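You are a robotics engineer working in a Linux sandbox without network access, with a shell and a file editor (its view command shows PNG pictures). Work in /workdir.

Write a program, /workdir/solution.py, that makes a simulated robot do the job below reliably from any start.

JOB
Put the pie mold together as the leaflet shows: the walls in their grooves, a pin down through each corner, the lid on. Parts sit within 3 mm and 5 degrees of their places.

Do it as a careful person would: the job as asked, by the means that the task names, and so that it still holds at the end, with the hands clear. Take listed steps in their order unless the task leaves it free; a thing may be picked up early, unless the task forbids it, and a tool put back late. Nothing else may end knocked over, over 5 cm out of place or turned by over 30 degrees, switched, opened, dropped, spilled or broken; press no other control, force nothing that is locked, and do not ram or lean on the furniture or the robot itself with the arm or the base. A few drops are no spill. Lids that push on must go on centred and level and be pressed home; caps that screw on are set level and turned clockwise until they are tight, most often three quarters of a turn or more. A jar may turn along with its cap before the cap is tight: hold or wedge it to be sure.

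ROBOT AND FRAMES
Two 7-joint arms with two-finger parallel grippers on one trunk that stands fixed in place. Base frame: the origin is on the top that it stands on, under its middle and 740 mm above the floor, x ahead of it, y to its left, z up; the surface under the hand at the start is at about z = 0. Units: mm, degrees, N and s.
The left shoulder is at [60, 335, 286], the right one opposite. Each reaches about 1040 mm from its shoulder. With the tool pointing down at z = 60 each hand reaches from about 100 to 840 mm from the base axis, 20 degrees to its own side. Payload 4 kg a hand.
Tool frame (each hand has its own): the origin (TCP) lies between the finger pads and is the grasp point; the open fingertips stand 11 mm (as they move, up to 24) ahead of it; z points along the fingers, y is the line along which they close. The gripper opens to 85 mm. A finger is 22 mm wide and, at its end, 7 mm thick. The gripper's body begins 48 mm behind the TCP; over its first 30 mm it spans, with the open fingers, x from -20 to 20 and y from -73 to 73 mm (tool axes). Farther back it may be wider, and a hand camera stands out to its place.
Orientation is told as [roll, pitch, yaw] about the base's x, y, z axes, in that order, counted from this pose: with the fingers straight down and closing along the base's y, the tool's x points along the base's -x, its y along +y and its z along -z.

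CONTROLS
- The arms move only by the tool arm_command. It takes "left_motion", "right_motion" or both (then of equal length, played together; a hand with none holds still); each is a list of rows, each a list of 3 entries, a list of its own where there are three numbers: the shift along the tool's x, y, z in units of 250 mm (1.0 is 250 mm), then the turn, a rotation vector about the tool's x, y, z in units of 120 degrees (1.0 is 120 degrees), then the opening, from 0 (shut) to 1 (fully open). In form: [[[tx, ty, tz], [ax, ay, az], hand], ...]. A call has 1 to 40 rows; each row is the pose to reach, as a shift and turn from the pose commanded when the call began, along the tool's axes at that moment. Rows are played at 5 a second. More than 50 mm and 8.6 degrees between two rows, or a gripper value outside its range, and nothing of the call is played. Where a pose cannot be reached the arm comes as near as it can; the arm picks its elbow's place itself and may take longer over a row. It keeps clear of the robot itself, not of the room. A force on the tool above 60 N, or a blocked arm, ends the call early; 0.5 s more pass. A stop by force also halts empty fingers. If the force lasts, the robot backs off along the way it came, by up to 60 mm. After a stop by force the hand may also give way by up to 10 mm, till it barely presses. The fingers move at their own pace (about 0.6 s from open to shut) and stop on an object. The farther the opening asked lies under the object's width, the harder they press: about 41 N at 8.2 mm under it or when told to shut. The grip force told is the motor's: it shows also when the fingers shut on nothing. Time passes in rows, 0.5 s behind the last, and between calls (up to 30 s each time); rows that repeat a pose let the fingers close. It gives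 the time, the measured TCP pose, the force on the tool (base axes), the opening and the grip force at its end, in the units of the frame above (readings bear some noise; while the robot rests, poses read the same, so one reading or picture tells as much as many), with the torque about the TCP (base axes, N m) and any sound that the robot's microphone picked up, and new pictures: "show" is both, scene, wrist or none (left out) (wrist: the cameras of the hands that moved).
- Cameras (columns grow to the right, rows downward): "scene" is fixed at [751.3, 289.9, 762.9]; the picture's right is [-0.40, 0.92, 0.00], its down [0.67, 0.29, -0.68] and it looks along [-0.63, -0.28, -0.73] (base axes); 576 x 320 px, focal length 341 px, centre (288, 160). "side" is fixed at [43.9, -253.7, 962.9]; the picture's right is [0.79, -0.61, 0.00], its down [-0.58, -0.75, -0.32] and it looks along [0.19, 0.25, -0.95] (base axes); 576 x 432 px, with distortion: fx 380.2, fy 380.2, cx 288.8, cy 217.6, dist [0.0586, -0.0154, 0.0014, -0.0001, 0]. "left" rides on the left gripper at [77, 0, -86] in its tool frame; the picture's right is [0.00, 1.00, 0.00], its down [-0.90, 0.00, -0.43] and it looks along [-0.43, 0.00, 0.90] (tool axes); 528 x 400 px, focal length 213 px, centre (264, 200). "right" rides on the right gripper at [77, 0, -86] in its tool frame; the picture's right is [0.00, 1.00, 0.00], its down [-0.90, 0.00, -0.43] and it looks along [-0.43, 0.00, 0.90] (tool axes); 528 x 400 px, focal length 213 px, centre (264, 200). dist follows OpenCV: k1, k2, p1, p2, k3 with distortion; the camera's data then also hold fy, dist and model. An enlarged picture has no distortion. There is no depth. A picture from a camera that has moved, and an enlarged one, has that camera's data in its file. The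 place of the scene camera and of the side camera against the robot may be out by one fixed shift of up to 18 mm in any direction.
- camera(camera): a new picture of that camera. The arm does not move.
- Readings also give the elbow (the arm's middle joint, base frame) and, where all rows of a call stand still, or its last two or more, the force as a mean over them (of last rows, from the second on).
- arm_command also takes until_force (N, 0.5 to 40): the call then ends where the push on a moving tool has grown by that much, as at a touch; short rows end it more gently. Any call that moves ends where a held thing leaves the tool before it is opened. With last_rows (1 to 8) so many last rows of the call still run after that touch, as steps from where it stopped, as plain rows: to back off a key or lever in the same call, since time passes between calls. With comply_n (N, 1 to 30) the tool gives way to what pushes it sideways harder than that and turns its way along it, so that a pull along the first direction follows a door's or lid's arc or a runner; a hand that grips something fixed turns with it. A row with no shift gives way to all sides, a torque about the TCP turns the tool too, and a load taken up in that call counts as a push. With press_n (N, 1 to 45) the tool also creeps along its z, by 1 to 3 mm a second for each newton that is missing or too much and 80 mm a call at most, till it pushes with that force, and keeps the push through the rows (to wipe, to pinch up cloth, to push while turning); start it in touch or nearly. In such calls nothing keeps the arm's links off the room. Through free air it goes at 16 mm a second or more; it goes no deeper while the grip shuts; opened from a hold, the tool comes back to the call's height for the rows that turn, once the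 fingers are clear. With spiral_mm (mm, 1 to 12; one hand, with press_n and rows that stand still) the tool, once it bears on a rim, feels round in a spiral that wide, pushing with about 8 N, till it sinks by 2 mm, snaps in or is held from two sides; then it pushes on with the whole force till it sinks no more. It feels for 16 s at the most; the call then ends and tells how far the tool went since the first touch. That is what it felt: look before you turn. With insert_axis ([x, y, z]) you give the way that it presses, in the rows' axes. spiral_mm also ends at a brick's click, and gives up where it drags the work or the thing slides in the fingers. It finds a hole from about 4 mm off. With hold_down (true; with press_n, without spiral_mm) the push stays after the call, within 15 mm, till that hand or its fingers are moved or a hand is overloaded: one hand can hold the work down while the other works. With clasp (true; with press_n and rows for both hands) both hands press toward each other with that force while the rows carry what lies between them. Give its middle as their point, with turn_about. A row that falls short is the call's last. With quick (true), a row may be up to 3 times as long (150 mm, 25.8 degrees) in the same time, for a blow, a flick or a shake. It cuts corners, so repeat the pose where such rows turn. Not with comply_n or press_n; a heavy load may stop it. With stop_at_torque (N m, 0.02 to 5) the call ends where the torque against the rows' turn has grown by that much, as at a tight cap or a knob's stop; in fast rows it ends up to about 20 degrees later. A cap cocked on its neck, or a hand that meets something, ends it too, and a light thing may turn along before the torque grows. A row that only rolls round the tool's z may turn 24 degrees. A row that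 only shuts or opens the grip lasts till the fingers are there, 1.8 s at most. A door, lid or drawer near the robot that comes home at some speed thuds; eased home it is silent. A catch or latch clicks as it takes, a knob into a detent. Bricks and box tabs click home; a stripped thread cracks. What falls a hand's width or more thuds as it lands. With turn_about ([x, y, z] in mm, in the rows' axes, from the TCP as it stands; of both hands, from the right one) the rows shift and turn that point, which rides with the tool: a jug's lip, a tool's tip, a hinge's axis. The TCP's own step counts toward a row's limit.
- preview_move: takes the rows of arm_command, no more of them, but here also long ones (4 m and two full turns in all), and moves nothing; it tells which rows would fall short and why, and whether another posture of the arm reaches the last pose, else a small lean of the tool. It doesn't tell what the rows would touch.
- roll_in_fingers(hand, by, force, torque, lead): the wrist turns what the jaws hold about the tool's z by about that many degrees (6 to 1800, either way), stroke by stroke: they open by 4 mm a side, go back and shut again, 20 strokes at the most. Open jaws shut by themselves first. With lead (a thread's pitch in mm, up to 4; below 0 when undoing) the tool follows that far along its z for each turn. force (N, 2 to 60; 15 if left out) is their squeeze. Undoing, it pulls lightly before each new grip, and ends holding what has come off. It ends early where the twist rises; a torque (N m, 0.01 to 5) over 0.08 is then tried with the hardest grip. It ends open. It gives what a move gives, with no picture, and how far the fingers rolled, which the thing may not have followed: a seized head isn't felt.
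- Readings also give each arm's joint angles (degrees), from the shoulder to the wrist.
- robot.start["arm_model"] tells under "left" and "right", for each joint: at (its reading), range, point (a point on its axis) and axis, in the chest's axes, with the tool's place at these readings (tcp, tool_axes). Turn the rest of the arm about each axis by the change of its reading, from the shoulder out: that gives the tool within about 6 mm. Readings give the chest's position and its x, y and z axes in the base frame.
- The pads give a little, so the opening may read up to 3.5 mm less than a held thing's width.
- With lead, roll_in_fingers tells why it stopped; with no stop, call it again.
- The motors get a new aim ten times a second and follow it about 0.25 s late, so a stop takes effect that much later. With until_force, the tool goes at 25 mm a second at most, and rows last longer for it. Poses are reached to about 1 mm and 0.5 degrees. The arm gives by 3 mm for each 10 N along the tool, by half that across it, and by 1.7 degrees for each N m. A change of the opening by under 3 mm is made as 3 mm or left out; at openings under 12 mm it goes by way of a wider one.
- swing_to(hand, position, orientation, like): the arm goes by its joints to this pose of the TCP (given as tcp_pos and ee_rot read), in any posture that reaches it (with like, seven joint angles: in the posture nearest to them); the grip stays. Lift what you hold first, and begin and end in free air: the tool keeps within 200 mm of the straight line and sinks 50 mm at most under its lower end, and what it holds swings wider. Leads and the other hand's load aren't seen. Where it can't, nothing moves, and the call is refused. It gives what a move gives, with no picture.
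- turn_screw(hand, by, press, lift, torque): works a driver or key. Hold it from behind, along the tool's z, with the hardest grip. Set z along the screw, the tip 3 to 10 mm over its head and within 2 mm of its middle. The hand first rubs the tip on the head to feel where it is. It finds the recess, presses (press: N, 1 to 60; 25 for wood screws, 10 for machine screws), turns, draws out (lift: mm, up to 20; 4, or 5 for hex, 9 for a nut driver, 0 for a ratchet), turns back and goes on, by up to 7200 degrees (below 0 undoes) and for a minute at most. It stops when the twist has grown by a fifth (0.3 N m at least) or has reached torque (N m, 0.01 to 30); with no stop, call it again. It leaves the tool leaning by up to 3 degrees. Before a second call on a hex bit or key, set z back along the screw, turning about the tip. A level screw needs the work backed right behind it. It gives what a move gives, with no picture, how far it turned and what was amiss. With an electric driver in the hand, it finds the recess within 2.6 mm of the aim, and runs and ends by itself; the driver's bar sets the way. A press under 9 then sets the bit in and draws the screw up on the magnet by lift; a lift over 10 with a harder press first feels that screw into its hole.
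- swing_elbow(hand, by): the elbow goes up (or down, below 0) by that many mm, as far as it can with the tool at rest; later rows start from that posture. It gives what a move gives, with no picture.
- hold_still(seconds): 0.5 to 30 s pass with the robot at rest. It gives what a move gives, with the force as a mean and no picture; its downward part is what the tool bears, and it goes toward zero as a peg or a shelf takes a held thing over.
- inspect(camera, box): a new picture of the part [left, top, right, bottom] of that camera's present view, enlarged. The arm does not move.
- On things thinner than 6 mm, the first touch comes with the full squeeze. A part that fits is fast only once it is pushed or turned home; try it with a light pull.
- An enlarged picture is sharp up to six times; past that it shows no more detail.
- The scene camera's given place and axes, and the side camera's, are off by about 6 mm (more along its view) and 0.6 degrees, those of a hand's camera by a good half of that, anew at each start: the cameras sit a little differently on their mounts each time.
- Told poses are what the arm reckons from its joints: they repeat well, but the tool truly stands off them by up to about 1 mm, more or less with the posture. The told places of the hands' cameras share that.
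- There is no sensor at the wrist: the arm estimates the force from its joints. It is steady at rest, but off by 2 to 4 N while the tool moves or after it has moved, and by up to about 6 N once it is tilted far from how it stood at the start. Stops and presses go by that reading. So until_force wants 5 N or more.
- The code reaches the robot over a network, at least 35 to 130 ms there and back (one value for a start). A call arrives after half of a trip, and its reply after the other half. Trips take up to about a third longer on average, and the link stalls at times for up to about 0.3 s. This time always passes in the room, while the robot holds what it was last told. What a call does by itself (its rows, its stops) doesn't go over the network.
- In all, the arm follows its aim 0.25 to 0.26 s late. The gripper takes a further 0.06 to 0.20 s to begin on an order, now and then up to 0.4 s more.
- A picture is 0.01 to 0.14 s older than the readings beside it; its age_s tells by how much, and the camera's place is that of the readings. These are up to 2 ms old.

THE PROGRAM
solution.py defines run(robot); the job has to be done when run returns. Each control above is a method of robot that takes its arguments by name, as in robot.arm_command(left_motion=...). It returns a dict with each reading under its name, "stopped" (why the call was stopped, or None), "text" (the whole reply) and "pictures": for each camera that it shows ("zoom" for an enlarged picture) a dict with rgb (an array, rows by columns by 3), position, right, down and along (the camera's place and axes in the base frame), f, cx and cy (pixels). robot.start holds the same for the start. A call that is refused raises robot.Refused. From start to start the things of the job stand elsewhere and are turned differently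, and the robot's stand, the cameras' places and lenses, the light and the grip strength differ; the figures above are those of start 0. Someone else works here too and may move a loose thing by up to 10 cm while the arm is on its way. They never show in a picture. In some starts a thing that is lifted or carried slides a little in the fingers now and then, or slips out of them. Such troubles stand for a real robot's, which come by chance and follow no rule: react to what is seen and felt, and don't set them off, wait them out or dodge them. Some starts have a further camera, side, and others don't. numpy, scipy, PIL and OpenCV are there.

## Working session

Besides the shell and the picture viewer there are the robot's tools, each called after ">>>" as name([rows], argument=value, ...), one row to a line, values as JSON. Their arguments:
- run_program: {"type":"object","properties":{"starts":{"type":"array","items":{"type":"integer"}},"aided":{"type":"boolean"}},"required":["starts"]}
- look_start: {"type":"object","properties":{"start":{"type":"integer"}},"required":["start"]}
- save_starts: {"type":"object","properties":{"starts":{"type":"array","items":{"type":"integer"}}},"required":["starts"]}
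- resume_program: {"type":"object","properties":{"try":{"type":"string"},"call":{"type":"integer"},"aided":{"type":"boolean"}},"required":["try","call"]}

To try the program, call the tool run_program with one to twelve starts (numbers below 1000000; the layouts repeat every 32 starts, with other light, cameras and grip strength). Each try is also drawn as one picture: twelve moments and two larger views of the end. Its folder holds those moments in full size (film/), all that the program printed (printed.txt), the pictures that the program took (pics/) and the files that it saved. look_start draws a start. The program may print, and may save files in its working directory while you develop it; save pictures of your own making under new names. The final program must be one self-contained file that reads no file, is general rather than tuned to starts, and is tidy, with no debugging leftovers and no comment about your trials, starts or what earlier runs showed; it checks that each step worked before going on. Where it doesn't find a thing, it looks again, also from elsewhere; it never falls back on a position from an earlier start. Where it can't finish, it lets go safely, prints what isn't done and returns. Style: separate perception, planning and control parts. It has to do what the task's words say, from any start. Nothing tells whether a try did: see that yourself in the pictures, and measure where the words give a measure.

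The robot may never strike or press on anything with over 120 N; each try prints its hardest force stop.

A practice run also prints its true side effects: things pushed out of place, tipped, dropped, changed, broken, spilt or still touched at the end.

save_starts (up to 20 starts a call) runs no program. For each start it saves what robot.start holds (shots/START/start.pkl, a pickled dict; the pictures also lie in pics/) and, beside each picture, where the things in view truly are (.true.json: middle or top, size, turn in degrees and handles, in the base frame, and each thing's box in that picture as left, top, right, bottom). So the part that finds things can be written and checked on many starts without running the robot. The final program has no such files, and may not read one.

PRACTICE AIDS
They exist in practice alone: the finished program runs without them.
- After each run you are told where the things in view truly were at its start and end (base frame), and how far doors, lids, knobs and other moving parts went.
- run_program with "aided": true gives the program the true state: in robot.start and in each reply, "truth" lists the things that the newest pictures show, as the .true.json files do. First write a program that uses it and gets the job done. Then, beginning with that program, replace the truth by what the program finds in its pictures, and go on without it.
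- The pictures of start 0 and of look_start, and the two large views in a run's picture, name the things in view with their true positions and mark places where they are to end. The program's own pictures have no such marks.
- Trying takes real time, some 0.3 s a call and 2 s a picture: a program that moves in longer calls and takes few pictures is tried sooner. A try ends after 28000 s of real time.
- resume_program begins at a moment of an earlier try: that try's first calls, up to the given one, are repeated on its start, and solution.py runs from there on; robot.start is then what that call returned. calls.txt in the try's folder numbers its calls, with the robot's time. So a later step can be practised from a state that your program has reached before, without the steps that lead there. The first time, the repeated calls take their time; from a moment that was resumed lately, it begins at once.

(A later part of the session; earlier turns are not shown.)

>>> run_program(starts=[184,179,177,161,162,163,164,165,166,167], aided=true)

```text
start 184: the program ran to its end; ended at 1686 s after 1204 calls; force stops 0; side effects: none; picture: runs/040_start184/film.png
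truly, at the start (base frame, mm): pie mold base middle [254.0, 22.0, 4.0], turned -92.0 degrees; long mold wall middle [295.0, 254.0, 41.0], turned 0.0 degrees; short mold wall middle [245.0, -206.0, 41.0], turned 0.0 degrees; long mold wall middle [357.0, 373.0, 33.0], turned -7.0 degrees; short mold wall middle [143.0, -246.0, 7.0], turned -129.0 degrees; corner pin middle [226.0, 191.0, 42.0], turned -90.0 degrees; corner pin middle [291.0, 191.0, 42.0], turned -90.0 degrees; corner pin middle [211.0, -129.0, 42.0], turned -90.0 degrees; corner pin middle [276.0, -129.0, 42.0], turned -90.0 degrees; pie mold lid middle [357.0, -205.0, 24.0], turned -90.0 degrees; leaflet middle [548.0, 37.0, 133.0], turned -82.0 degrees; mold parts board middle [295.0, -200.0, 17.0], turned -90.0 degrees; mold parts board middle [295.0, 260.0, 17.0], turned -90.0 degrees; sweet bun middle [857.0, 59.0, 286.0]; chocolate cookie middle [844.0, 79.0, 119.0], turned -96.0 degrees; cherry cookie middle [850.0, -11.0, 119.0], turned -78.0 degrees
truly, at the end (base frame, mm): pie mold base middle [254.0, 22.0, 4.0], turned -92.0 degrees; long mold wall middle [295.0, 20.0, 37.0], turned 88.0 degrees; short mold wall middle [252.0, -60.0, 37.0], turned -2.0 degrees; long mold wall middle [213.0, 23.0, 37.0], turned -92.0 degrees; short mold wall middle [257.0, 103.0, 37.0], turned 178.0 degrees; corner pin middle [212.0, 108.0, 54.0], turned -92.0 degrees; corner pin middle [302.0, 105.0, 54.0], turned -92.0 degrees; corner pin middle [207.0, -62.0, 54.0], turned -17.0 degrees; corner pin middle [296.0, -65.0, 54.0], turned -95.0 degrees; pie mold lid middle [254.0, 21.0, 79.0], turned -92.0 degrees; leaflet middle [548.0, 37.0, 133.0], turned -82.0 degrees; mold parts board middle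 [295.0, -200.0, 17.0], turned -90.0 degrees; mold parts board middle [295.0, 260.0, 17.0], turned -90.0 degrees
DROP pin [207. -61. 196.]
setback: the right arm was stopped: the held thing left the tool
DROP pin [ 199. -102.  170.]
setback: the right arm was stopped: the held thing left the tool
DROP pin [223. -52. 197.]
setback: the left arm was stopped: the held thing left the tool
DROP pin [ 157. -163.  133.]
setback: the left arm was stopped: the held thing left the tool
setback: the fingers missed a corner pin
the pie mold is together

start 179: the program ran to its end; ended at 1339 s after 992 calls; force stops 0; side effects: none; picture: runs/040_start179/film.png
truly, at the start (base frame, mm): pie mold base middle [262.0, 14.0, 4.0], turned -89.0 degrees; long mold wall middle [377.0, 181.0, 41.0], turned 92.0 degrees; short mold wall middle [330.0, -278.0, 41.0], turned 80.0 degrees; long mold wall middle [307.0, 408.0, 12.0], turned 19.0 degrees; short mold wall middle [258.0, -343.0, 7.0], turned 24.0 degrees; corner pin middle [226.0, 190.0, 42.0], turned -90.0 degrees; corner pin middle [291.0, 191.0, 42.0], turned -90.0 degrees; corner pin middle [211.0, -129.0, 42.0], turned -90.0 degrees; corner pin middle [276.0, -129.0, 42.0], turned -90.0 degrees; pie mold lid middle [374.0, -58.0, 21.0], turned -90.0 degrees; leaflet middle [548.0, -44.0, 133.0], turned -83.0 degrees; mold parts board middle [295.0, -200.0, 17.0], turned -90.0 degrees; mold parts board middle [295.0, 260.0, 17.0], turned -90.0 degrees; chocolate cookie middle [844.0, 79.0, 119.0], turned -96.0 degrees; cherry cookie middle [850.0, -11.0, 119.0], turned -78.0 degrees
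truly, at the end (base frame, mm): pie mold base middle [262.0, 14.0, 4.0], turned -89.0 degrees; long mold wall middle [302.0, 15.0, 37.0], turned 91.0 degrees; short mold wall middle [261.0, 95.0, 37.0], turned -179.0 degrees; long mold wall middle [221.0, 13.0, 37.0], turned -89.0 degrees; short mold wall middle [264.0, -67.0, 37.0], turned 2.0 degrees; corner pin middle [216.0, 98.0, 54.0], turned -102.0 degrees; corner pin middle [306.0, 100.0, 54.0], turned -67.0 degrees; corner pin middle [219.0, -72.0, 54.0], turned -84.0 degrees; corner pin middle [308.0, -69.0, 54.0], turned -66.0 degrees; pie mold lid middle [262.0, 14.0, 79.0], turned -89.0 degrees; mold parts board middle [295.0, -200.0, 17.0], turned -90.0 degrees; leaflet middle [548.0, -44.0, 133.0], turned -83.0 degrees; mold parts board middle [295.0, 260.0, 17.0], turned -90.0 degrees
DROP pin [299. 174. 182.]
setback: the right arm was stopped: the held thing left the tool
DROP pin [223. 165. 182.]
setback: the right arm was stopped: the held thing left the tool
DROP lid [262.  14. 149.]
setback: the left arm was stopped: the held thing left the tool
the pie mold is together

start 177: the program ran to its end; ended at 3128 s after 1944 calls; force stops 0; side effects: none; picture: runs/040_start177/film.png
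truly, at the start (base frame, mm): pie mold base middle [265.0, 65.0, 4.0], turned -75.0 degrees; long mold wall middle [275.0, 292.0, 41.0], turned 179.0 degrees; short mold wall middle [149.0, -201.0, 10.0], turned -27.0 degrees; long mold wall middle [351.0, 461.0, 12.0], turned -42.0 degrees; short mold wall middle [193.0, -307.0, 7.0], turned -6.0 degrees; corner pin middle [226.0, 241.0, 42.0], turned -90.0 degrees; corner pin middle [291.0, 241.0, 42.0], turned -90.0 degrees; corner pin middle [211.0, -79.0, 42.0], turned -90.0 degrees; corner pin middle [276.0, -79.0, 42.0], turned -90.0 degrees; pie mold lid middle [347.0, -142.0, 24.0], turned 88.0 degrees; leaflet middle [548.0, 18.0, 133.0], turned -96.0 degrees; mold parts board middle [295.0, 310.0, 17.0], turned -90.0 degrees; mold parts board middle [295.0, -150.0, 17.0], turned -90.0 degrees; chip cookie middle [857.0, -50.0, 119.0], turned -83.0 degrees; chocolate cookie middle [844.0, 129.0, 119.0], turned -96.0 degrees
truly, at the end (base frame, mm): pie mold base middle [266.0, 66.0, 4.0], turned -74.0 degrees; long mold wall middle [271.0, 68.0, 14.0], turned 103.0 degrees; short mold wall middle [149.0, -201.0, 10.0], turned -27.0 degrees; long mold wall middle [170.0, -10.0, 33.0], turned -90.0 degrees; short mold wall middle [193.0, -307.0, 7.0], turned -6.0 degrees; corner pin middle [226.0, 241.0, 42.0], turned -90.0 degrees; corner pin middle [291.0, 241.0, 42.0], turned -90.0 degrees; corner pin middle [211.0, -79.0, 42.0], turned -90.0 degrees; corner pin middle [276.0, -79.0, 42.0], turned -90.0 degrees; pie mold lid middle [347.0, -142.0, 24.0], turned 88.0 degrees; leaflet middle [549.0, 18.0, 133.0], turned -96.0 degrees; mold parts board middle [295.0, -150.0, 17.0], turned -90.0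 degrees; mold parts board middle [295.0, 310.0, 17.0], turned -90.0 degrees
DROP long [277. 266. 170.]
setback: the right arm was stopped: the held thing left the tool
DROP long [296. -17. 210.]
setback: the right arm was stopped: the held thing left the tool
a long wall does not sit in its place
setback: a long wall cannot be taken
setback: a long wall cannot be taken
setback: a long wall is not where it seemed
setback: a long wall cannot be taken
setback: a long wall cannot be taken
setback: a long wall cannot be taken
setback: no long wall is in sight
setback: a long wall cannot be taken
setback: a long wall cannot be taken
setback: no long wall is in sight
setback: a long wall cannot be taken
setback: a long wall cannot be taken
setback: no long wall is in sight
setback: a long wall cannot be taken
setback: a long wall cannot be taken
not in place: long wall, long wall, short wall, short wall, corner pin, corner pin, corner pin, corner pin, lid

start 161: the program ran to its end; ended at 1465 s after 1077 calls; force stops 0; side effects: none; picture: runs/040_start161/film.png
truly, at the start (base frame, mm): pie mold base middle [186.0, 136.0, 4.0], turned -76.0 degrees; long mold wall middle [311.0, 279.0, 41.0], turned -111.0 degrees; short mold wall middle [226.0, -236.0, 33.0], turned -10.0 degrees; long mold wall middle [311.0, 471.0, 33.0], turned -8.0 degrees; short mold wall middle [87.0, -198.0, 33.0], turned 60.0 degrees; corner pin middle [176.0, 290.0, 42.0], turned -90.0 degrees; corner pin middle [241.0, 291.0, 42.0], turned -90.0 degrees; corner pin middle [161.0, -29.0, 42.0], turned -90.0 degrees; corner pin middle [226.0, -29.0, 42.0], turned -90.0 degrees; pie mold lid middle [302.0, -77.0, 24.0], turned -80.0 degrees; leaflet middle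 [492.0, 76.0, 133.0], turned -83.0 degrees; mold parts board middle [245.0, -100.0, 17.0], turned -90.0 degrees; sweet bun middle [807.0, 159.0, 286.0]; mold parts board middle [245.0, 360.0, 17.0], turned -90.0 degrees; sweet bun middle [822.0, 33.0, 284.0]; chip cookie middle [807.0, 0.0, 119.0], turned -83.0 degrees
truly, at the end (base frame, mm): pie mold base middle [186.0, 136.0, 4.0], turned -76.0 degrees; long mold wall middle [225.0, 146.0, 37.0], turned 104.0 degrees; short mold wall middle [206.0, 58.0, 37.0], turned 15.0 degrees; long mold wall middle [146.0, 126.0, 37.0], turned -76.0 degrees; short mold wall middle [166.0, 215.0, 37.0], turned -166.0 degrees; corner pin middle [121.0, 207.0, 54.0], turned -102.0 degrees; corner pin middle [207.0, 230.0, 54.0], turned -72.0 degrees; corner pin middle [163.0, 43.0, 54.0], turned -75.0 degrees; corner pin middle [250.0, 66.0, 54.0], turned -79.0 degrees; pie mold lid middle [185.0, 136.0, 79.0], turned -75.0 degrees; leaflet middle [492.0, 76.0, 133.0], turned -83.0 degrees; mold parts board middle [245.0, -100.0, 17.0], turned -90.0 degrees; mold parts board middle [245.0, 360.0, 17.0], turned -90.0 degrees
DROP short [ 225. -192.  169.]
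setback: the left arm was stopped: the held thing left the tool
DROP pin [240. 292. 116.]
setback: the right arm was stopped: the held thing left the tool
DROP pin [144. 232. 182.]
setback: the right arm was stopped: the held thing left the tool
DROP lid [184. 136. 148.]
setback: the right arm was stopped: the held thing left the tool
the pie mold is together

start 162: the program crashed; ended at 3219 s after 2032 calls; force stops 0; side effects: none; picture: runs/040_start162/film.png
truly, at the start (base frame, mm): pie mold base middle [269.0, 94.0, 4.0], turned -105.0 degrees; long mold wall middle [295.0, 304.0, 41.0], turned 0.0 degrees; short mold wall middle [252.0, -291.0, 7.0], turned 14.0 degrees; long mold wall middle [325.0, 440.0, 38.0], turned 119.0 degrees; short mold wall middle [80.0, -183.0, 33.0], turned -16.0 degrees; corner pin middle [226.0, 241.0, 42.0], turned -90.0 degrees; corner pin middle [291.0, 241.0, 42.0], turned -90.0 degrees; corner pin middle [211.0, -79.0, 42.0], turned -90.0 degrees; corner pin middle [276.0, -79.0, 42.0], turned -90.0 degrees; pie mold lid middle [357.0, -155.0, 24.0], turned -90.0 degrees; leaflet middle [537.0, -28.0, 133.0], turned -92.0 degrees; mold parts board middle [295.0, -150.0, 17.0], turned -90.0 degrees; mold parts board middle [295.0, 310.0, 17.0], turned -90.0 degrees
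truly, at the end (base frame, mm): pie mold base middle [283.0, 91.0, 4.0], turned -106.0 degrees; long mold wall middle [244.0, 102.0, 37.0], turned -106.0 degrees; short mold wall middle [371.0, 30.0, 33.0], turned -90.0 degrees; long mold wall middle [292.0, 88.0, 14.0], turned 74.0 degrees; short mold wall middle [80.0, -183.0, 33.0], turned -16.0 degrees; corner pin middle [226.0, 241.0, 42.0], turned -90.0 degrees; corner pin middle [291.0, 241.0, 42.0], turned -90.0 degrees; corner pin middle [211.0, -79.0, 42.0], turned -90.0 degrees; corner pin middle [276.0, -79.0, 42.0], turned -90.0 degrees; pie mold lid middle [130.0, -71.0, 16.0], turned 90.0 degrees; leaflet middle [537.0, -28.0, 133.0], turned -92.0 degrees; mold parts board middle [295.0, -150.0, 17.0], turned -90.0 degrees
DROP short [316.  70. 198.]
setback: the right arm was stopped: the held thing left the tool
a long wall does not sit in its place
setback: a long wall cannot be taken
a long wall does not sit in its place
setback: a long wall cannot be taken
DROP long [174. 170. 169.]
setback: the right arm was stopped: the held thing left the tool
setback: a long wall cannot be taken
setback: a long wall is not where it seemed
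setback: a long wall cannot be taken
setback: the left arm was stopped: stopped in row 2 (left hand): the held thing left the tool; the commanded pose is now the measured one
setback: a long wall cannot be taken
setback: a long wall cannot be taken
DROP long [ 265. -191.  169.]
setback: the left arm was stopped: the held thing left the tool
setback: a long wall cannot be taken
setback: a long wall does not go in
setback: a long wall cannot be taken
setback: a long wall cannot be taken
DROP long [259.  98. 161.]
setback: the right arm was stopped: the held thing left the tool
setback: a long wall is not where it seemed
Traceback (most recent call last):
  File "solution.py", line 2497, in run
    job.work()
    ~~~~~~~~^^
  File "solution.py", line 2467, in work
    self.survey()
    ~~~~~~~~~~~^^
  File "solution.py", line 2614, in _survey2
    if DEV['calls']>2000: raise RuntimeError('practice cap')
                          ^^^^^^^^^^^^^^^^^^^^^^^^^^^^^^^^^^
RuntimeError: practice cap

start 163: the program ran to its end; ended at 1319 s after 928 calls; force stops 0; side effects: none; picture: runs/040_start163/film.png
truly, at the start (base frame, mm): pie mold base middle [265.0, 80.0, 4.0], turned -90.0 degrees; long mold wall middle [388.0, 247.0, 41.0], turned 91.0 degrees; short mold wall middle [79.0, -156.0, 33.0], turned -46.0 degrees; long mold wall middle [290.0, 444.0, 33.0], turned 176.0 degrees; short mold wall middle [173.0, -280.0, 33.0], turned -12.0 degrees; corner pin middle [226.0, 240.0, 42.0], turned -90.0 degrees; corner pin middle [291.0, 241.0, 42.0], turned -90.0 degrees; corner pin middle [211.0, -79.0, 42.0], turned -90.0 degrees; corner pin middle [276.0, -79.0, 42.0], turned -90.0 degrees; pie mold lid middle [335.0, -14.0, 22.0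], turned -176.0 degrees; leaflet middle [545.0, 112.0, 133.0], turned -89.0 degrees; mold parts board middle [295.0, -150.0, 17.0], turned -90.0 degrees; mold parts board middle [295.0, 310.0, 17.0], turned -90.0 degrees; sweet bun middle [857.0, 109.0, 286.0]
truly, at the end (base frame, mm): pie mold base middle [265.0, 80.0, 4.0], turned -90.0 degrees; long mold wall middle [305.0, 80.0, 37.0], turned 90.0 degrees; short mold wall middle [265.0, -1.0, 37.0], turned 0.0 degrees; long mold wall middle [224.0, 80.0, 37.0], turned -90.0 degrees; short mold wall middle [265.0, 161.0, 37.0], turned -180.0 degrees; corner pin middle [220.0, 165.0, 54.0], turned -88.0 degrees; corner pin middle [310.0, 166.0, 54.0], turned -90.0 degrees; corner pin middle [220.0, -5.0, 54.0], turned -89.0 degrees; corner pin middle [309.0, -5.0, 54.0], turned -90.0 degrees; pie mold lid middle [265.0, 80.0, 79.0], turned 90.0 degrees; mold parts board middle [295.0, -150.0, 17.0], turned -90.0 degrees; leaflet middle [545.0, 112.0, 133.0], turned -89.0 degrees; mold parts board middle [295.0, 310.0, 17.0], turned -90.0 degrees
DROP long [278. 356. 170.]
setback: the left arm was stopped: the held thing left the tool
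DROP short [ 182. -236.  170.]
setback: the left arm was stopped: the held thing left the tool
the pie mold is together

start 164: the program ran to its end; ended at 2330 s after 1549 calls; force stops 0; side effects: none; picture: runs/040_start164/film.png
truly, at the start (base frame, mm): pie mold base middle [267.0, 91.0, 4.0], turned -112.0 degrees; long mold wall middle [265.0, 333.0, 41.0], turned -3.0 degrees; short mold wall middle [127.0, -229.0, 33.0], turned 142.0 degrees; long mold wall middle [268.0, 398.0, 41.0], turned -3.0 degrees; short mold wall middle [347.0, -280.0, 33.0], turned 178.0 degrees; corner pin middle [193.0, 273.0, 42.0], turned -93.0 degrees; corner pin middle [257.0, 270.0, 42.0], turned -93.0 degrees; corner pin middle [211.0, -79.0, 42.0], turned -90.0 degrees; corner pin middle [276.0, -79.0, 42.0], turned -90.0 degrees; pie mold lid middle [357.0, -155.0, 24.0], turned -90.0 degrees; leaflet middle [531.0, -6.0, 133.0], turned -87.0 degrees; mold parts board middle [295.0, -150.0, 17.0], turned -90.0 degrees; mold parts board middle [265.0, 339.0, 17.0], turned -93.0 degrees; sweet bun middle [857.0, 109.0, 286.0]; sweet bun middle [872.0, -17.0, 284.0]; chip cookie middle [857.0, -50.0, 119.0], turned -83.0 degrees
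truly, at the end (base frame, mm): pie mold base middle [268.0, 91.0, 4.0], turned -112.0 degrees; long mold wall middle [305.0, 76.0, 37.0], turned 68.0 degrees; short mold wall middle [298.0, 167.0, 37.0], turned 158.0 degrees; long mold wall middle [230.0, 107.0, 37.0], turned -113.0 degrees; short mold wall middle [236.0, 16.0, 37.0], turned -23.0 degrees; corner pin middle [341.0, 154.0, 54.0], turned -115.0 degrees; corner pin middle [259.0, 187.0, 54.0], turned -115.0 degrees; corner pin middle [193.0, 29.0, 54.0], turned -83.0 degrees; corner pin middle [276.0, -4.0, 54.0], turned -82.0 degrees; pie mold lid middle [268.0, 92.0, 79.0], turned -113.0 degrees; leaflet middle [531.0, -6.0, 133.0], turned -87.0 degrees; mold parts board middle [295.0, -150.0, 17.0], turned -90.0 degrees; mold parts board middle [265.0, 339.0, 17.0], turned -93.0 degrees
DROP long [250. 172. 178.]
setback: the left arm was stopped: the held thing left the tool
DROP short [319. -14. 169.]
setback: the left arm was stopped: the held thing left the tool
DROP short [230.   6. 162.]
setback: the right arm was stopped: the held thing left the tool
a long wall does not sit in its place
DROP short [162. 117. 170.]
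setback: the left arm was stopped: the held thing left the tool
a long wall does not sit in its place
the pie mold is together

start 165: the program ran to its end; ended at 1819 s after 1295 calls; force stops 0; side effects: none; picture: runs/040_start165/film.png
truly, at the start (base frame, mm): pie mold base middle [205.0, 121.0, 4.0], turned -101.0 degrees; long mold wall middle [292.0, 222.0, 33.0], turned -6.0 degrees; short mold wall middle [72.0, -162.0, 33.0], turned -156.0 degrees; long mold wall middle [235.0, 511.0, 12.0], turned -24.0 degrees; short mold wall middle [272.0, -237.0, 33.0], turned 6.0 degrees; corner pin middle [176.0, 290.0, 42.0], turned -90.0 degrees; corner pin middle [241.0, 291.0, 42.0], turned -90.0 degrees; corner pin middle [161.0, -29.0, 42.0], turned -90.0 degrees; corner pin middle [226.0, -29.0, 42.0], turned -90.0 degrees; pie mold lid middle [307.0, -105.0, 24.0], turned -90.0 degrees; leaflet middle [495.0, 130.0, 133.0], turned -90.0 degrees; sweet bun middle [807.0, 159.0, 286.0]; chocolate cookie middle [794.0, 179.0, 119.0], turned -96.0 degrees; cherry cookie middle [800.0, 89.0, 119.0], turned -78.0 degrees; mold parts board middle [245.0, 360.0, 17.0], turned -90.0 degrees; sweet bun middle [822.0, 33.0, 284.0]
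truly, at the end (base frame, mm): pie mold base middle [203.0, 111.0, 4.0], turned -102.0 degrees; long mold wall middle [243.0, 103.0, 37.0], turned 79.0 degrees; short mold wall middle [219.0, 191.0, 37.0], turned 169.0 degrees; long mold wall middle [163.0, 120.0, 37.0], turned -102.0 degrees; short mold wall middle [186.0, 32.0, 37.0], turned -12.0 degrees; corner pin middle [176.0, 203.0, 54.0], turned -101.0 degrees; corner pin middle [263.0, 186.0, 54.0], turned -72.0 degrees; corner pin middle [229.0, 19.0, 54.0], turned -102.0 degrees; corner pin middle [142.0, 38.0, 54.0], turned -118.0 degrees; pie mold lid middle [203.0, 111.0, 79.0], turned -102.0 degrees; mold parts board middle [245.0, -100.0, 17.0], turned -90.0 degrees; leaflet middle [495.0, 130.0, 133.0], turned -90.0 degrees; mold parts board middle [245.0, 360.0, 17.0], turned -90.0 degrees
DROP long [220. 483. 132.]
setback: the left arm was stopped: the held thing left the tool
DROP short [  89. -131.  170.]
setback: the left arm was stopped: the held thing left the tool
DROP pin [233.  30. 196.]
setback: the right arm was stopped: the held thing left the tool
a short wall does not sit in its place
DROP pin [214. -20. 234.]
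setback: the right arm was stopped: the held thing left the tool
the pie mold is together

start 166: the program ran to its end; ended at 1172 s after 795 calls; force stops 0; side effects: none; picture: runs/040_start166/film.png
truly, at the start (base frame, mm): pie mold base middle [264.0, 76.0, 4.0], turned -99.0 degrees; long mold wall middle [267.0, 277.0, 41.0], turned -176.0 degrees; short mold wall middle [246.0, -156.0, 41.0], turned 0.0 degrees; long mold wall middle [339.0, 443.0, 33.0], turned -170.0 degrees; short mold wall middle [141.0, -222.0, 33.0], turned 137.0 degrees; corner pin middle [226.0, 240.0, 42.0], turned -90.0 degrees; corner pin middle [291.0, 241.0, 42.0], turned -90.0 degrees; corner pin middle [212.0, -79.0, 42.0], turned -90.0 degrees; corner pin middle [277.0, -79.0, 42.0], turned -90.0 degrees; pie mold lid middle [358.0, -156.0, 24.0], turned -90.0 degrees; leaflet middle [540.0, 38.0, 133.0], turned -87.0 degrees; mold parts board middle [295.0, 310.0, 17.0], turned -90.0 degrees; chocolate cookie middle [844.0, 129.0, 119.0], turned -96.0 degrees; mold parts board middle [296.0, -150.0, 17.0], turned -90.0 degrees; cherry cookie middle [850.0, 39.0, 119.0], turned -78.0 degrees; sweet bun middle [872.0, -17.0, 284.0]
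truly, at the end (base frame, mm): pie mold base middle [264.0, 76.0, 4.0], turned -99.0 degrees; long mold wall middle [224.0, 82.0, 37.0], turned -99.0 degrees; short mold wall middle [252.0, -4.0, 37.0], turned -9.0 degrees; long mold wall middle [304.0, 70.0, 37.0], turned 81.0 degrees; short mold wall middle [277.0, 155.0, 37.0], turned 171.0 degrees; corner pin middle [233.0, 167.0, 54.0], turned 21.0 degrees; corner pin middle [322.0, 152.0, 54.0], turned -55.0 degrees; corner pin middle [207.0, -1.0, 54.0], turned -97.0 degrees; corner pin middle [294.0, -15.0, 54.0], turned -98.0 degrees; pie mold lid middle [264.0, 75.0, 79.0], turned -99.0 degrees; leaflet middle [540.0, 38.0, 133.0], turned -87.0 degrees; mold parts board middle [296.0, -150.0, 17.0], turned -90.0 degrees; mold parts board middle [295.0, 310.0, 17.0], turned -90.0 degrees
DROP pin [324. 153. 196.]
setback: the left arm was stopped: the held thing left the tool
the pie mold is together

start 167: the program ran to its end; ended at 3544 s after 2426 calls; force stops 0; side effects: none; picture: runs/040_start167/film.png
truly, at the start (base frame, mm): pie mold base middle [236.0, 80.0, 4.0], turned -106.0 degrees; long mold wall middle [330.0, 184.0, 33.0], turned 4.0 degrees; short mold wall middle [180.0, -251.0, 33.0], turned -51.0 degrees; long mold wall middle [258.0, 468.0, 10.0], turned -170.0 degrees; short mold wall middle [270.0, -281.0, 37.0], turned 109.0 degrees; corner pin middle [226.0, 240.0, 42.0], turned -90.0 degrees; corner pin middle [291.0, 241.0, 42.0], turned -90.0 degrees; corner pin middle [211.0, -79.0, 42.0], turned -90.0 degrees; corner pin middle [276.0, -79.0, 42.0], turned -90.0 degrees; pie mold lid middle [371.0, -182.0, 24.0], turned 109.0 degrees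; leaflet middle [545.0, 80.0, 133.0], turned -90.0 degrees; mold parts board middle [295.0, -150.0, 17.0], turned -90.0 degrees; chocolate cookie middle [844.0, 129.0, 119.0], turned -96.0 degrees; sweet bun middle [872.0, -17.0, 284.0]; cherry cookie middle [850.0, 39.0, 119.0], turned -78.0 degrees; chip cookie middle [857.0, -50.0, 119.0], turned -83.0 degrees
truly, at the end (base frame, mm): pie mold base middle [234.0, 81.0, 4.0], turned -106.0 degrees; long mold wall middle [272.0, 69.0, 37.0], turned 74.0 degrees; short mold wall middle [211.0, 3.0, 37.0], turned -17.0 degrees; long mold wall middle [195.0, 92.0, 37.0], turned -106.0 degrees; short mold wall middle [256.0, 158.0, 37.0], turned 163.0 degrees; corner pin middle [215.0, 175.0, 54.0], turned 102.0 degrees; corner pin middle [300.0, 150.0, 54.0], turned -119.0 degrees; corner pin middle [252.0, -14.0, 54.0], turned -74.0 degrees; corner pin middle [168.0, 11.0, 54.0], turned 89.0 degrees; pie mold lid middle [235.0, 80.0, 79.0], turned 74.0 degrees; mold parts board middle [295.0, -153.0, 17.0], turned -90.0 degrees; leaflet middle [545.0, 80.0, 133.0], turned -90.0 degrees; mold parts board middle [295.0, 310.0, 17.0], turned -90.0 degrees
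DROP short [ 184. -248.   92.]
setback: the left arm was stopped: the held thing left the tool
DROP pin [259. -17. 197.]
setback: the left arm was stopped: the held thing left the tool
a short wall does not sit in its place
setback: the fingers met something at a corner pin
DROP pin [299. -34. 154.]
setback: the right arm was stopped: the held thing left the tool
setback: the fingers missed a corner pin
setback: a corner pin cannot be taken
setback: a short wall has moved
DROP long [348. 206. 170.]
setback: the right arm was stopped: the held thing left the tool
the pie mold is together
```

```bash
cd /workdir; ls; ls dev | head -80; wc -l src/*.py
```

```text
dev
pics
runs
shots
solution.py
src
start0
L
P.pkl
S.pkl
a1.txt
a2.txt
all.py
bench.py
bench_base.pkl
bench_base.txt
bench_hard.pkl
bench_lid.pkl
bench_new.pkl
bench_new.txt
build.py
c1.py
c2.py
cases.pkl
common.py
d1.py
d2.py
d3.py
d4.py
dump.py
e.py
e1.py
ed.py
ex.py
f1.py
f2.py
f3.py
f4.py
f5.py
f6.py
g.py
l2.py
lay.py
lib.py
lint.py
m.png
m0.py
m1.png
m1.py
m2.py
mc_k.pkl
mc_lid.pkl
mc_long.pkl
mc_pin.pkl
mc_short.pkl
meas.py
measure.py
mont.py
mounts.pkl
o_b0_0.png
o_b0_1.png
o_b0_2.png
o_b1_0.png
o_b1_1.png
o_b1_2.png
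o_b2_0.png
o_b2_1.png
o_b2_2.png
o_b3_0.png
o_b3_1.png
o_b3_2.png
o_b4_0.png
o_b4_1.png
o_b4_2.png
o_lid0_0.png
o_lid0_1.png
o_lid0_2.png
o_lid1_0.png
o_lid1_1.png
o_lid1_2.png
o_lid2_0.png
o_lid2_1.png
o_lid2_2.png
o_lid3_0.png
o_lid3_1.png
o_lid3_2.png
o_lw0_0.png
    10 src/00_head.py
   209 src/10_geometry.py
   126 src/20_parts.py
   244 src/30_vision.py
   436 src/40_search.py
   215 src/45_table.py
    64 src/50_arm.py
   395 src/55_plan.py
   285 src/60_control.py
   498 src/70_job.py
    80 src/90_dev.py
  2562 total
```

```bash
cd /workdir; W=200 dev/L 177 | tail -60; echo ------; W=200 dev/L 162 | tail -60
```

```text
1721 find ['lid 0.72 [346.9 -142.5 23.9] yaw=88.6 lean=0.8 <[-0.1 -0.5 -0.1] 1 t0>']
1721 find ['pin 0.79 [226.3 239.6 42.1] yaw=-0.0 lean=1.3 <[0.3 -1.4 0.1] 0 t2>', 'pin 0.76 [210.8 -78.7 42.1] yaw=0.1 lean=1.9 <[-0.2 0.3 0.1] 0 t2>', 'pin 0.74 [290.9 240.9 42.1] yaw=0.1 lean=0.7 <[
1721 find ['long 0.50 [270.7 69.5 14.6] yaw=-77.2 lean=89.3 <[-0.3 0.5 0.6] -0 t90>']
1721 find ['short 0.55 [192.7 -307. 6.1] yaw=174.4 lean=79.9 <[-0.3 -0. -0.9] 0 t80>', 'short 0.54 [148.9 -201.6 8.4] yaw=153.3 lean=88.7 <[-0.1 -0.6 -1.6] 0 t89>']
1730 sits long 0.61 [225.6 53.8 36.4] yaw=105.3 lean=0.2 <[-0.4 -0.2 -0.6] 0 t0> [-0.1 -0.5 -0.4] 0.4
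1738 refresh long 0.66 [270.6 69.4 14.] yaw=-77.2 lean=89.9 <[-0.4 0.4 -0.] -0 t90>
1738 mounts [78.95 2.21 -93.83] [74.84 1.77 -79.73]
1738 fit long 0.66 [270.6 69.4 14.] yaw=-77.2 lean=89.9 <[-0.4 0.4 -0.] -0 t90> left 200.0
1746 refresh long 0.63 [270.4 69.6 14.] yaw=-77.2 lean=89.7 <[-0.6 0.6 -0.] -0 t90>
1746 SETBACK a long wall cannot be taken 
1800 search mold [(np.float64(0.6388326259493559), array([264.39, 65.07, 35.55]))]
1800 find ['lid 0.72 [347.2 -142.4 24.8] yaw=88.5 lean=0.8 <[0.2 -0.4 0.8] 1 t0>']
1800 find ['pin 0.80 [211. -79.1 42.2] yaw=-0.0 lean=1.8 <[-0. -0.1 0.2] 0 t2>', 'pin 0.77 [227. 240.3 42.1] yaw=-0.2 lean=0.4 <[1. -0.7 0.1] 0 t2>', 'pin 0.77 [291.6 240.5 42.1] yaw=-0.0 lean=1.5 <[0
1800 find ['long 0.54 [270.9 69.3 5.7] yaw=102.8 lean=89.2 <[-0.1 0.3 -8.3] 180 t90>']
1800 find ['short 0.52 [193.1 -307.3 6.7] yaw=174.4 lean=79.2 <[0.1 -0.3 -0.3] 0 t80>', 'short 0.52 [149.2 -201.8 9.2] yaw=153.1 lean=89.2 <[0.2 -0.8 -0.8] 0 t89>']
1809 sits long 0.63 [225.4 53.8 36.1] yaw=105.5 lean=0.4 <[-0.6 -0.2 -0.9] 0 t0> [0. -0.4 -0.7] 0.7
1817 refresh long 0.67 [270.5 69.5 13.8] yaw=-77.2 lean=89.9 <[-0.5 0.5 -0.2] -0 t90>
1817 mounts [78.95 2.21 -93.83] [74.84 1.77 -79.73]
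1817 fit long 0.67 [270.5 69.5 13.8] yaw=-77.2 lean=89.9 <[-0.5 0.5 -0.2] -0 t90> left 200.0
1825 refresh long 0.60 [270.5 69.7 14.3] yaw=-77.2 lean=89.8 <[-0.5 0.7 0.3] -0 t90>
1825 fit long 0.63 [225.4 53.8 36.1] yaw=105.5 lean=0.4 <[-0.6 -0.2 -0.9] 0 t0> left 1.3
1833 refresh long 0.60 [226. 54.2 36.7] yaw=105.5 lean=0.9 <[0. 0.2 -0.3] 0 t0>
1833 sits long 0.60 [226. 54.2 36.7] yaw=105.5 lean=0.9 <[0. 0.2 -0.3] 0 t0> [0.6 0. -0.1] 0.5
1837 hover long 0.57 [225.6 54.1 37.3] yaw=105.5 lean=0.3 <[-0.4 0.1 0.3] 1 t0>
1837 final long 0.59 [225.7 54.2 36.9] yaw=105.5 lean=0.1 <[-0.3 0.2 -0.1] 1 t0>
1839 feel False [-0.2 -0.3 -0.4] [1.8 -0.5 0.2]
1841 feel False [0.4 0.1 -0.5] [0.1 -1.2 0.1]
1843 grip left 2.9 [-0.3 -1.3 0.2]
1843 exit [0. 0. 9.]
1844 set down at [174. -10. 0.] 89.99999999999999
1848 load long 0.32 [170.1 -10.3 137.4] yaw=90.1 lean=0.1 <[0.1 -0.3 -2.6] 0 t0> [0.3 -0.1 3.1 0. 0.2 -0.]
1850 feel False [0.2 0. -0.3] [0.8 -0.4 -1.6]
1853 feel False [-0.2 -0.3 2.] [2.7 0.6 3.8]
1856 fit long 0.60 [270.5 69.7 14.3] yaw=-77.2 lean=89.8 <[-0.5 0.7 0.3] -0 t90> left 200.0
1865 refresh long 0.66 [270.5 69.6 14.4] yaw=-77.2 lean=89.5 <[-0.5 0.6 0.4] -0 t90>
1865 drag long 0.66 [270.5 69.6 14.4] yaw=-77.2 lean=89.5 <[-0.5 0.6 0.4] -0 t90> right [-7. 13. 0.] [270. 70. 34.] [0. 0. -1.]
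1872 feel False [0.4 0.2 0.3] [-0.2 3.1 0.3]
1874 feel True [-0.4 0.1 12.4] [0.1 2.5 0.9]
1875 wipe [265.6 81. 34.2] [2.4 -1.5 8.3] clock: 2906.8
1877 fit long 0.66 [263. 82.6 14.4] yaw=-77.2 lean=89.5 <[-8. 12.6 0.4] -0 t90> right 22.0
1886 refresh long 0.67 [271. 70. 14.4] yaw=-77.3 lean=89.9 <[-0. -0. 0.4] -0 t90>
1886 drag long 0.67 [271. 70. 14.4] yaw=-77.3 lean=89.9 <[-0. -0. 0.4] -0 t90> right [-13. 7. 0.] [271. 70. 34.] [0. 0. -1.]
1891 feel False [-0.4 0. -0.5] [2.1 2.3 -0.6]
1893 feel True [0.1 -0.6 12.1] [0.5 2.7 1.6]
1894 wipe [261.2 77.2 34.4] [5.2 -0.7 9.1] clock: 2967.4
1896 fit long 0.67 [258. 77.5 14.4] yaw=-77.3 lean=89.9 <[-13. 7.5 0.4] -0 t90> right 21.0
1905 refresh long 0.69 [270.9 69.9 13.9] yaw=-77.4 lean=90.0 <[-0.1 -0.1 -0.1] -0 t90>
1905 drag long 0.69 [270.9 69.9 13.9] yaw=-77.4 lean=90.0 <[-0.1 -0.1 -0.1] -0 t90> right [-0. -15. 0.] [271. 70. 34.] [0. 0. -1.]
1909 feel False [-0.4 0.2 -0.7] [-1. 1.9 0.4]
1911 feel True [-0.4 -0.2 12.7] [-0.3 1.9 0.7]
1912 wipe [271.4 59.7 34.5] [0.1 9. 8.8] clock: 3022.2
1914 fit long 0.69 [270.9 54.9 13.9] yaw=-77.4 lean=90.0 <[-0.1 -14.1 -0.1] -0 t90> right 23.8
1923 refresh long 0.65 [271.8 67.8 13.5] yaw=-77.1 lean=90.2 <[0.8 -1.2 -0.5] -0 t90>
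1923 drag long 0.65 [271.8 67.8 13.5] yaw=-77.1 lean=90.2 <[0.8 -1.2 -0.5] -0 t90> right [-0. -30. 0.] [285. 71. 33.] [0. 0. -1.]
1928 feel False [-1. 0.4 -0.4] [0. 3.2 -1.3]
1930 feel True [-0.1 0.5 13.1] [0.2 1.9 -1.1]
1931 wipe [285.3 47.3 34.5] [-1.5 7. 8.8] clock: 3081.2
1933 fit long 0.65 [271.8 37.8 13.5] yaw=-77.1 lean=90.2 <[0.8 -30.2 -0.5] -0 t90> right 24.9
1942 refresh long 0.47 [274.1 56.3 1.7] yaw=102.9 lean=83.7 <[3.1 -11.7 -12.3] 180 t90>
1942 SETBACK a long wall cannot be taken 
------
1829 find ['pin 0.83 [225.9 241.5 42.] yaw=-0.2 lean=1.2 <[-0.1 0.5 0.] 0 t2>', 'pin 0.81 [276.9 -78.3 42.1] yaw=0.1 lean=1.6 <[0.9 0.7 0.1] 0 t2>', 'pin 0.80 [290.8 242.8 42.] yaw=-0.0 lean=0.8 <[-0.
1829 find ['long 0.65 [129.4 151. 32.4] yaw=134.9 lean=0.3 <[-0.6 0. -0.6] -0 t0>', 'long 0.17 [291.6 87.4 13.9] yaw=74.2 lean=91.5 <[-0.4 0.4 -0.1] -180 t90>']
1829 find ['short 0.58 [80.4 -182.4 34.8] yaw=163.6 lean=0.5 <[0.4 0.6 1.8] -0 t0>', 'short 0.54 [370.9 29.9 32.9] yaw=90.2 lean=0.7 <[-0.1 -0.1 -0.1] 0 t0>']
1829 find ['long 0.17 [291.6 87.4 13.9] yaw=74.2 lean=91.5 <[-0.4 0.4 -0.1] -180 t90>']
1843 search mold [(np.float64(0.5983505364673389), array([282.26, 90.6 , 3.09]))]
1843 find ['lid 0.68 [130.8 -70. 18.] yaw=90.3 lean=1.5 <[0.8 1. 2.] 0 t0>']
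1843 find ['pin 0.88 [225.8 241.1 42.] yaw=-0.2 lean=1.8 <[-0.2 0.1 0.] 0 t2>', 'pin 0.83 [290.7 242.1 42.] yaw=-0.3 lean=1.0 <[-0.3 1.1 0.] 0 t2>', 'pin 0.80 [276.9 -78.3 42.1] yaw=0.3 lean=1.7 <[0.9
1843 find ['long 0.66 [129.4 151. 32.5] yaw=134.9 lean=0.5 <[-0.6 -0. -0.5] -0 t0>', 'long 0.30 [293.4 86.9 15.1] yaw=74.3 lean=72.0 <[1.4 -0.1 1.1] -180 t90>']
1843 find ['short 0.58 [80.4 -182.4 35.] yaw=163.6 lean=0.5 <[0.4 0.6 2.] -0 t0>', 'short 0.58 [370.7 29.9 33.2] yaw=90.1 lean=0.4 <[-0.3 -0.1 0.2] 0 t0>']
1843 find ['long 0.30 [293.4 86.9 15.] yaw=74.3 lean=72.2 <[1.4 -0.1 1.] -180 t90>']
1843 mounts [84.14 -0.61 -92.09] [75.74 0.18 -79.09]
1843 fit long 0.66 [129.4 151. 32.5] yaw=134.9 lean=0.5 <[-0.6 -0. -0.5] -0 t0> right 1.8
1852 refresh long 0.68 [129.2 150.9 33.1] yaw=135.1 lean=0.7 <[-0.8 -0.1 0.1] 0 t0>
1856 hover long 0.62 [129. 150.8 32.9] yaw=135.2 lean=0.8 <[-1. -0.2 -0.1] 0 t0>
1856 final long 0.68 [129.1 150.8 33.2] yaw=135.1 lean=0.3 <[-0.9 -0.2 0.2] 0 t0>
1858 feel False [0.2 -0.1 -0.6] [-0.7 1.3 3.1]
1860 feel False [0.3 -0.4 0.1] [-2. 0.5 2.4]
1862 grip right 2.9 [0.2 1. 2.6]
1862 exit [0. 0. 9.]
1865 DROP long right [259.1 97.5 160.7]
1921 search mold [(np.float64(0.6017666300801593), array([282.33, 90.31, 4.01]))]
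1921 find ['lid 0.68 [129.3 -70.8 16.1] yaw=89.9 lean=1.5 <[-0.7 0.2 0.1] -0 t0>']
1921 find ['pin 0.83 [211.4 -78.4 42.1] yaw=0.0 lean=1.6 <[0.4 0.6 0.1] 0 t2>', 'pin 0.83 [226.1 240.9 42.1] yaw=-0.2 lean=0.9 <[0.1 -0.1 0.1] 0 t2>', 'pin 0.81 [290.8 242.4 42.1] yaw=0.1 lean=0.6 <[-
1921 find ['long 0.63 [277.1 97.8 25.] yaw=81.9 lean=76.1 <[-14.9 10.8 11.] -172 t90>', 'long 0.28 [115.6 -191.5 33.3] yaw=164.5 lean=3.2 <[-135.4 117.5 0.3] -16 t0>']
1921 find ['short 0.63 [80. -182.9 33.5] yaw=163.6 lean=0.7 <[-0. 0.1 0.5] -0 t0>', 'short 0.56 [370.6 29.7 32.8] yaw=90.1 lean=0.5 <[-0.4 -0.3 -0.2] 0 t0>']
1921 find ['long 0.38 [450. -141.2 86.9] yaw=-92.4 lean=83.6 <[-45. -84.2 -199.1] -32 t31>']
1930 refresh long 0.68 [277.6 98.1 25.3] yaw=81.8 lean=76.6 <[-14.4 11.1 11.3] -172 t90>
1930 mounts [84.14 -0.61 -92.09] [75.74 0.18 -79.09]
1930 fit long 0.68 [277.6 98.1 25.3] yaw=81.8 lean=76.6 <[-14.4 11.1 11.3] -172 t90> right 7.3
1941 refresh long 0.64 [277.7 98.1 25.1] yaw=81.8 lean=75.1 <[-14.3 11.1 11.1] -172 t90>
1945 hover long 0.69 [277.4 97.7 23.] yaw=81.6 lean=77.4 <[-14.6 10.7 9.] -172 t90>
1945 final long 0.65 [277.3 98. 24.7] yaw=81.7 lean=75.8 <[-14.7 11. 10.7] -172 t90>
1947 feel False [0.1 -0.4 -0.5] [-0.6 1.5 2.9]
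1949 feel False [0.6 -0. -0.3] [-2.5 0.1 2.4]
1951 grip right 66.1 [-2.4 2.1 1.]
1951 exit [0. 0. 9.]
1956 load long 0.34 [348.5 18.6 217.4] yaw=155.0 lean=45.0 <[-0.5 0.6 0.4] -0 t46> [-0.2 0.7 -1. 0.1 -0.2 0.]
1962 taker sees long 0.53 [349.2 18.5 216.9] yaw=154.8 lean=45.6 <[0.2 0.5 -0.1] -0 t46> [0.3 -0.2 -0.2 -0.3 0.8 -0.1]
1963 feel False [-0.2 -0.3 -0.6] [1.8 -0.9 3.1]
1965 feel False [0.2 0.3 0.5] [1.1 -1.2 3.1]
1967 grip left 2.9 [1.2 -1. 3.1]
1976 load long 0.55 [254.4 97.8 132.5] yaw=74.1 lean=0.1 <[0.4 -0.2 0.5] 0 t0> [-0. -0.1 0.7 0. 0.2 -0.]
1976 mold 0.51 base 0.00 [282.9 90.3 4.2] yaw=74.3 lean=0.1 <[-0.1 0.3 0.2] 0 t0>
1976 rel [-0.55 -11.11 95.39 -0.15 -0.13 -0.14]
1981 feel False [-0.6 -0.1 -0.1] [1.8 -1.5 2.9]
1984 load long 0.58 [254.7 98.1 57.1] yaw=74.5 lean=0.1 <[-0.3 0.1 1.1] 1 t0> [-0. -0.1 0.6 0.1 0.3 -0.]
1984 mold 0.49 base 0.00 [283.1 90.9 3.7] yaw=74.5 lean=0.1 <[0.1 0.9 -0.3] 0 t0>
1984 rel [-0.64 -11.35 20.54 0.02 -0.18 0.05]
1988 feel True [-0.5 -0.4 16.3] [1. -0.4 3.3]
1988 rim: pitch 0.1 rise -3.7
1996 load long 0.55 [244.3 101.4 44.4] yaw=74.5 lean=0.0 <[0.3 0.4 -2.6] 0 t0> [-0.2 -0.1 4.3 0.1 0.4 0.]
1996 mold 0.49 base 0.00 [283.2 91.2 2.9] yaw=74.6 lean=0.0 <[0.2 1.2 -1.1] 1 t0>
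1996 rel [-0.48 -0.46 8.64 0.03 0.02 -0.07]
2002 feel True [0.2 0.3 2.8] [-0.1 -2.4 3.9]
2002 left -0.7
2015 sits long 0.68 [243.9 101.4 37.1] yaw=74.6 lean=0.5 <[-0.1 -0.6 0.1] 1 t0> [-0.2 -0.3 -0.1] 0.3
2015 fit long 0.38 [450. -141.2 86.9] yaw=-92.4 lean=83.6 <[-45. -84.2 -199.1] -32 t31> left 200.0
2023 refresh long 0.34 [454.1 -137.1 72.] yaw=87.3 lean=94.0 <[-40.9 -80.1 -214.] 147 t31>
2031 refresh long 0.32 [451.8 -135.9 76.1] yaw=87.5 lean=89.5 <[-43.2 -78.9 -209.9] 148 t31>
2031 SETBACK a long wall is not where it seemed 
```

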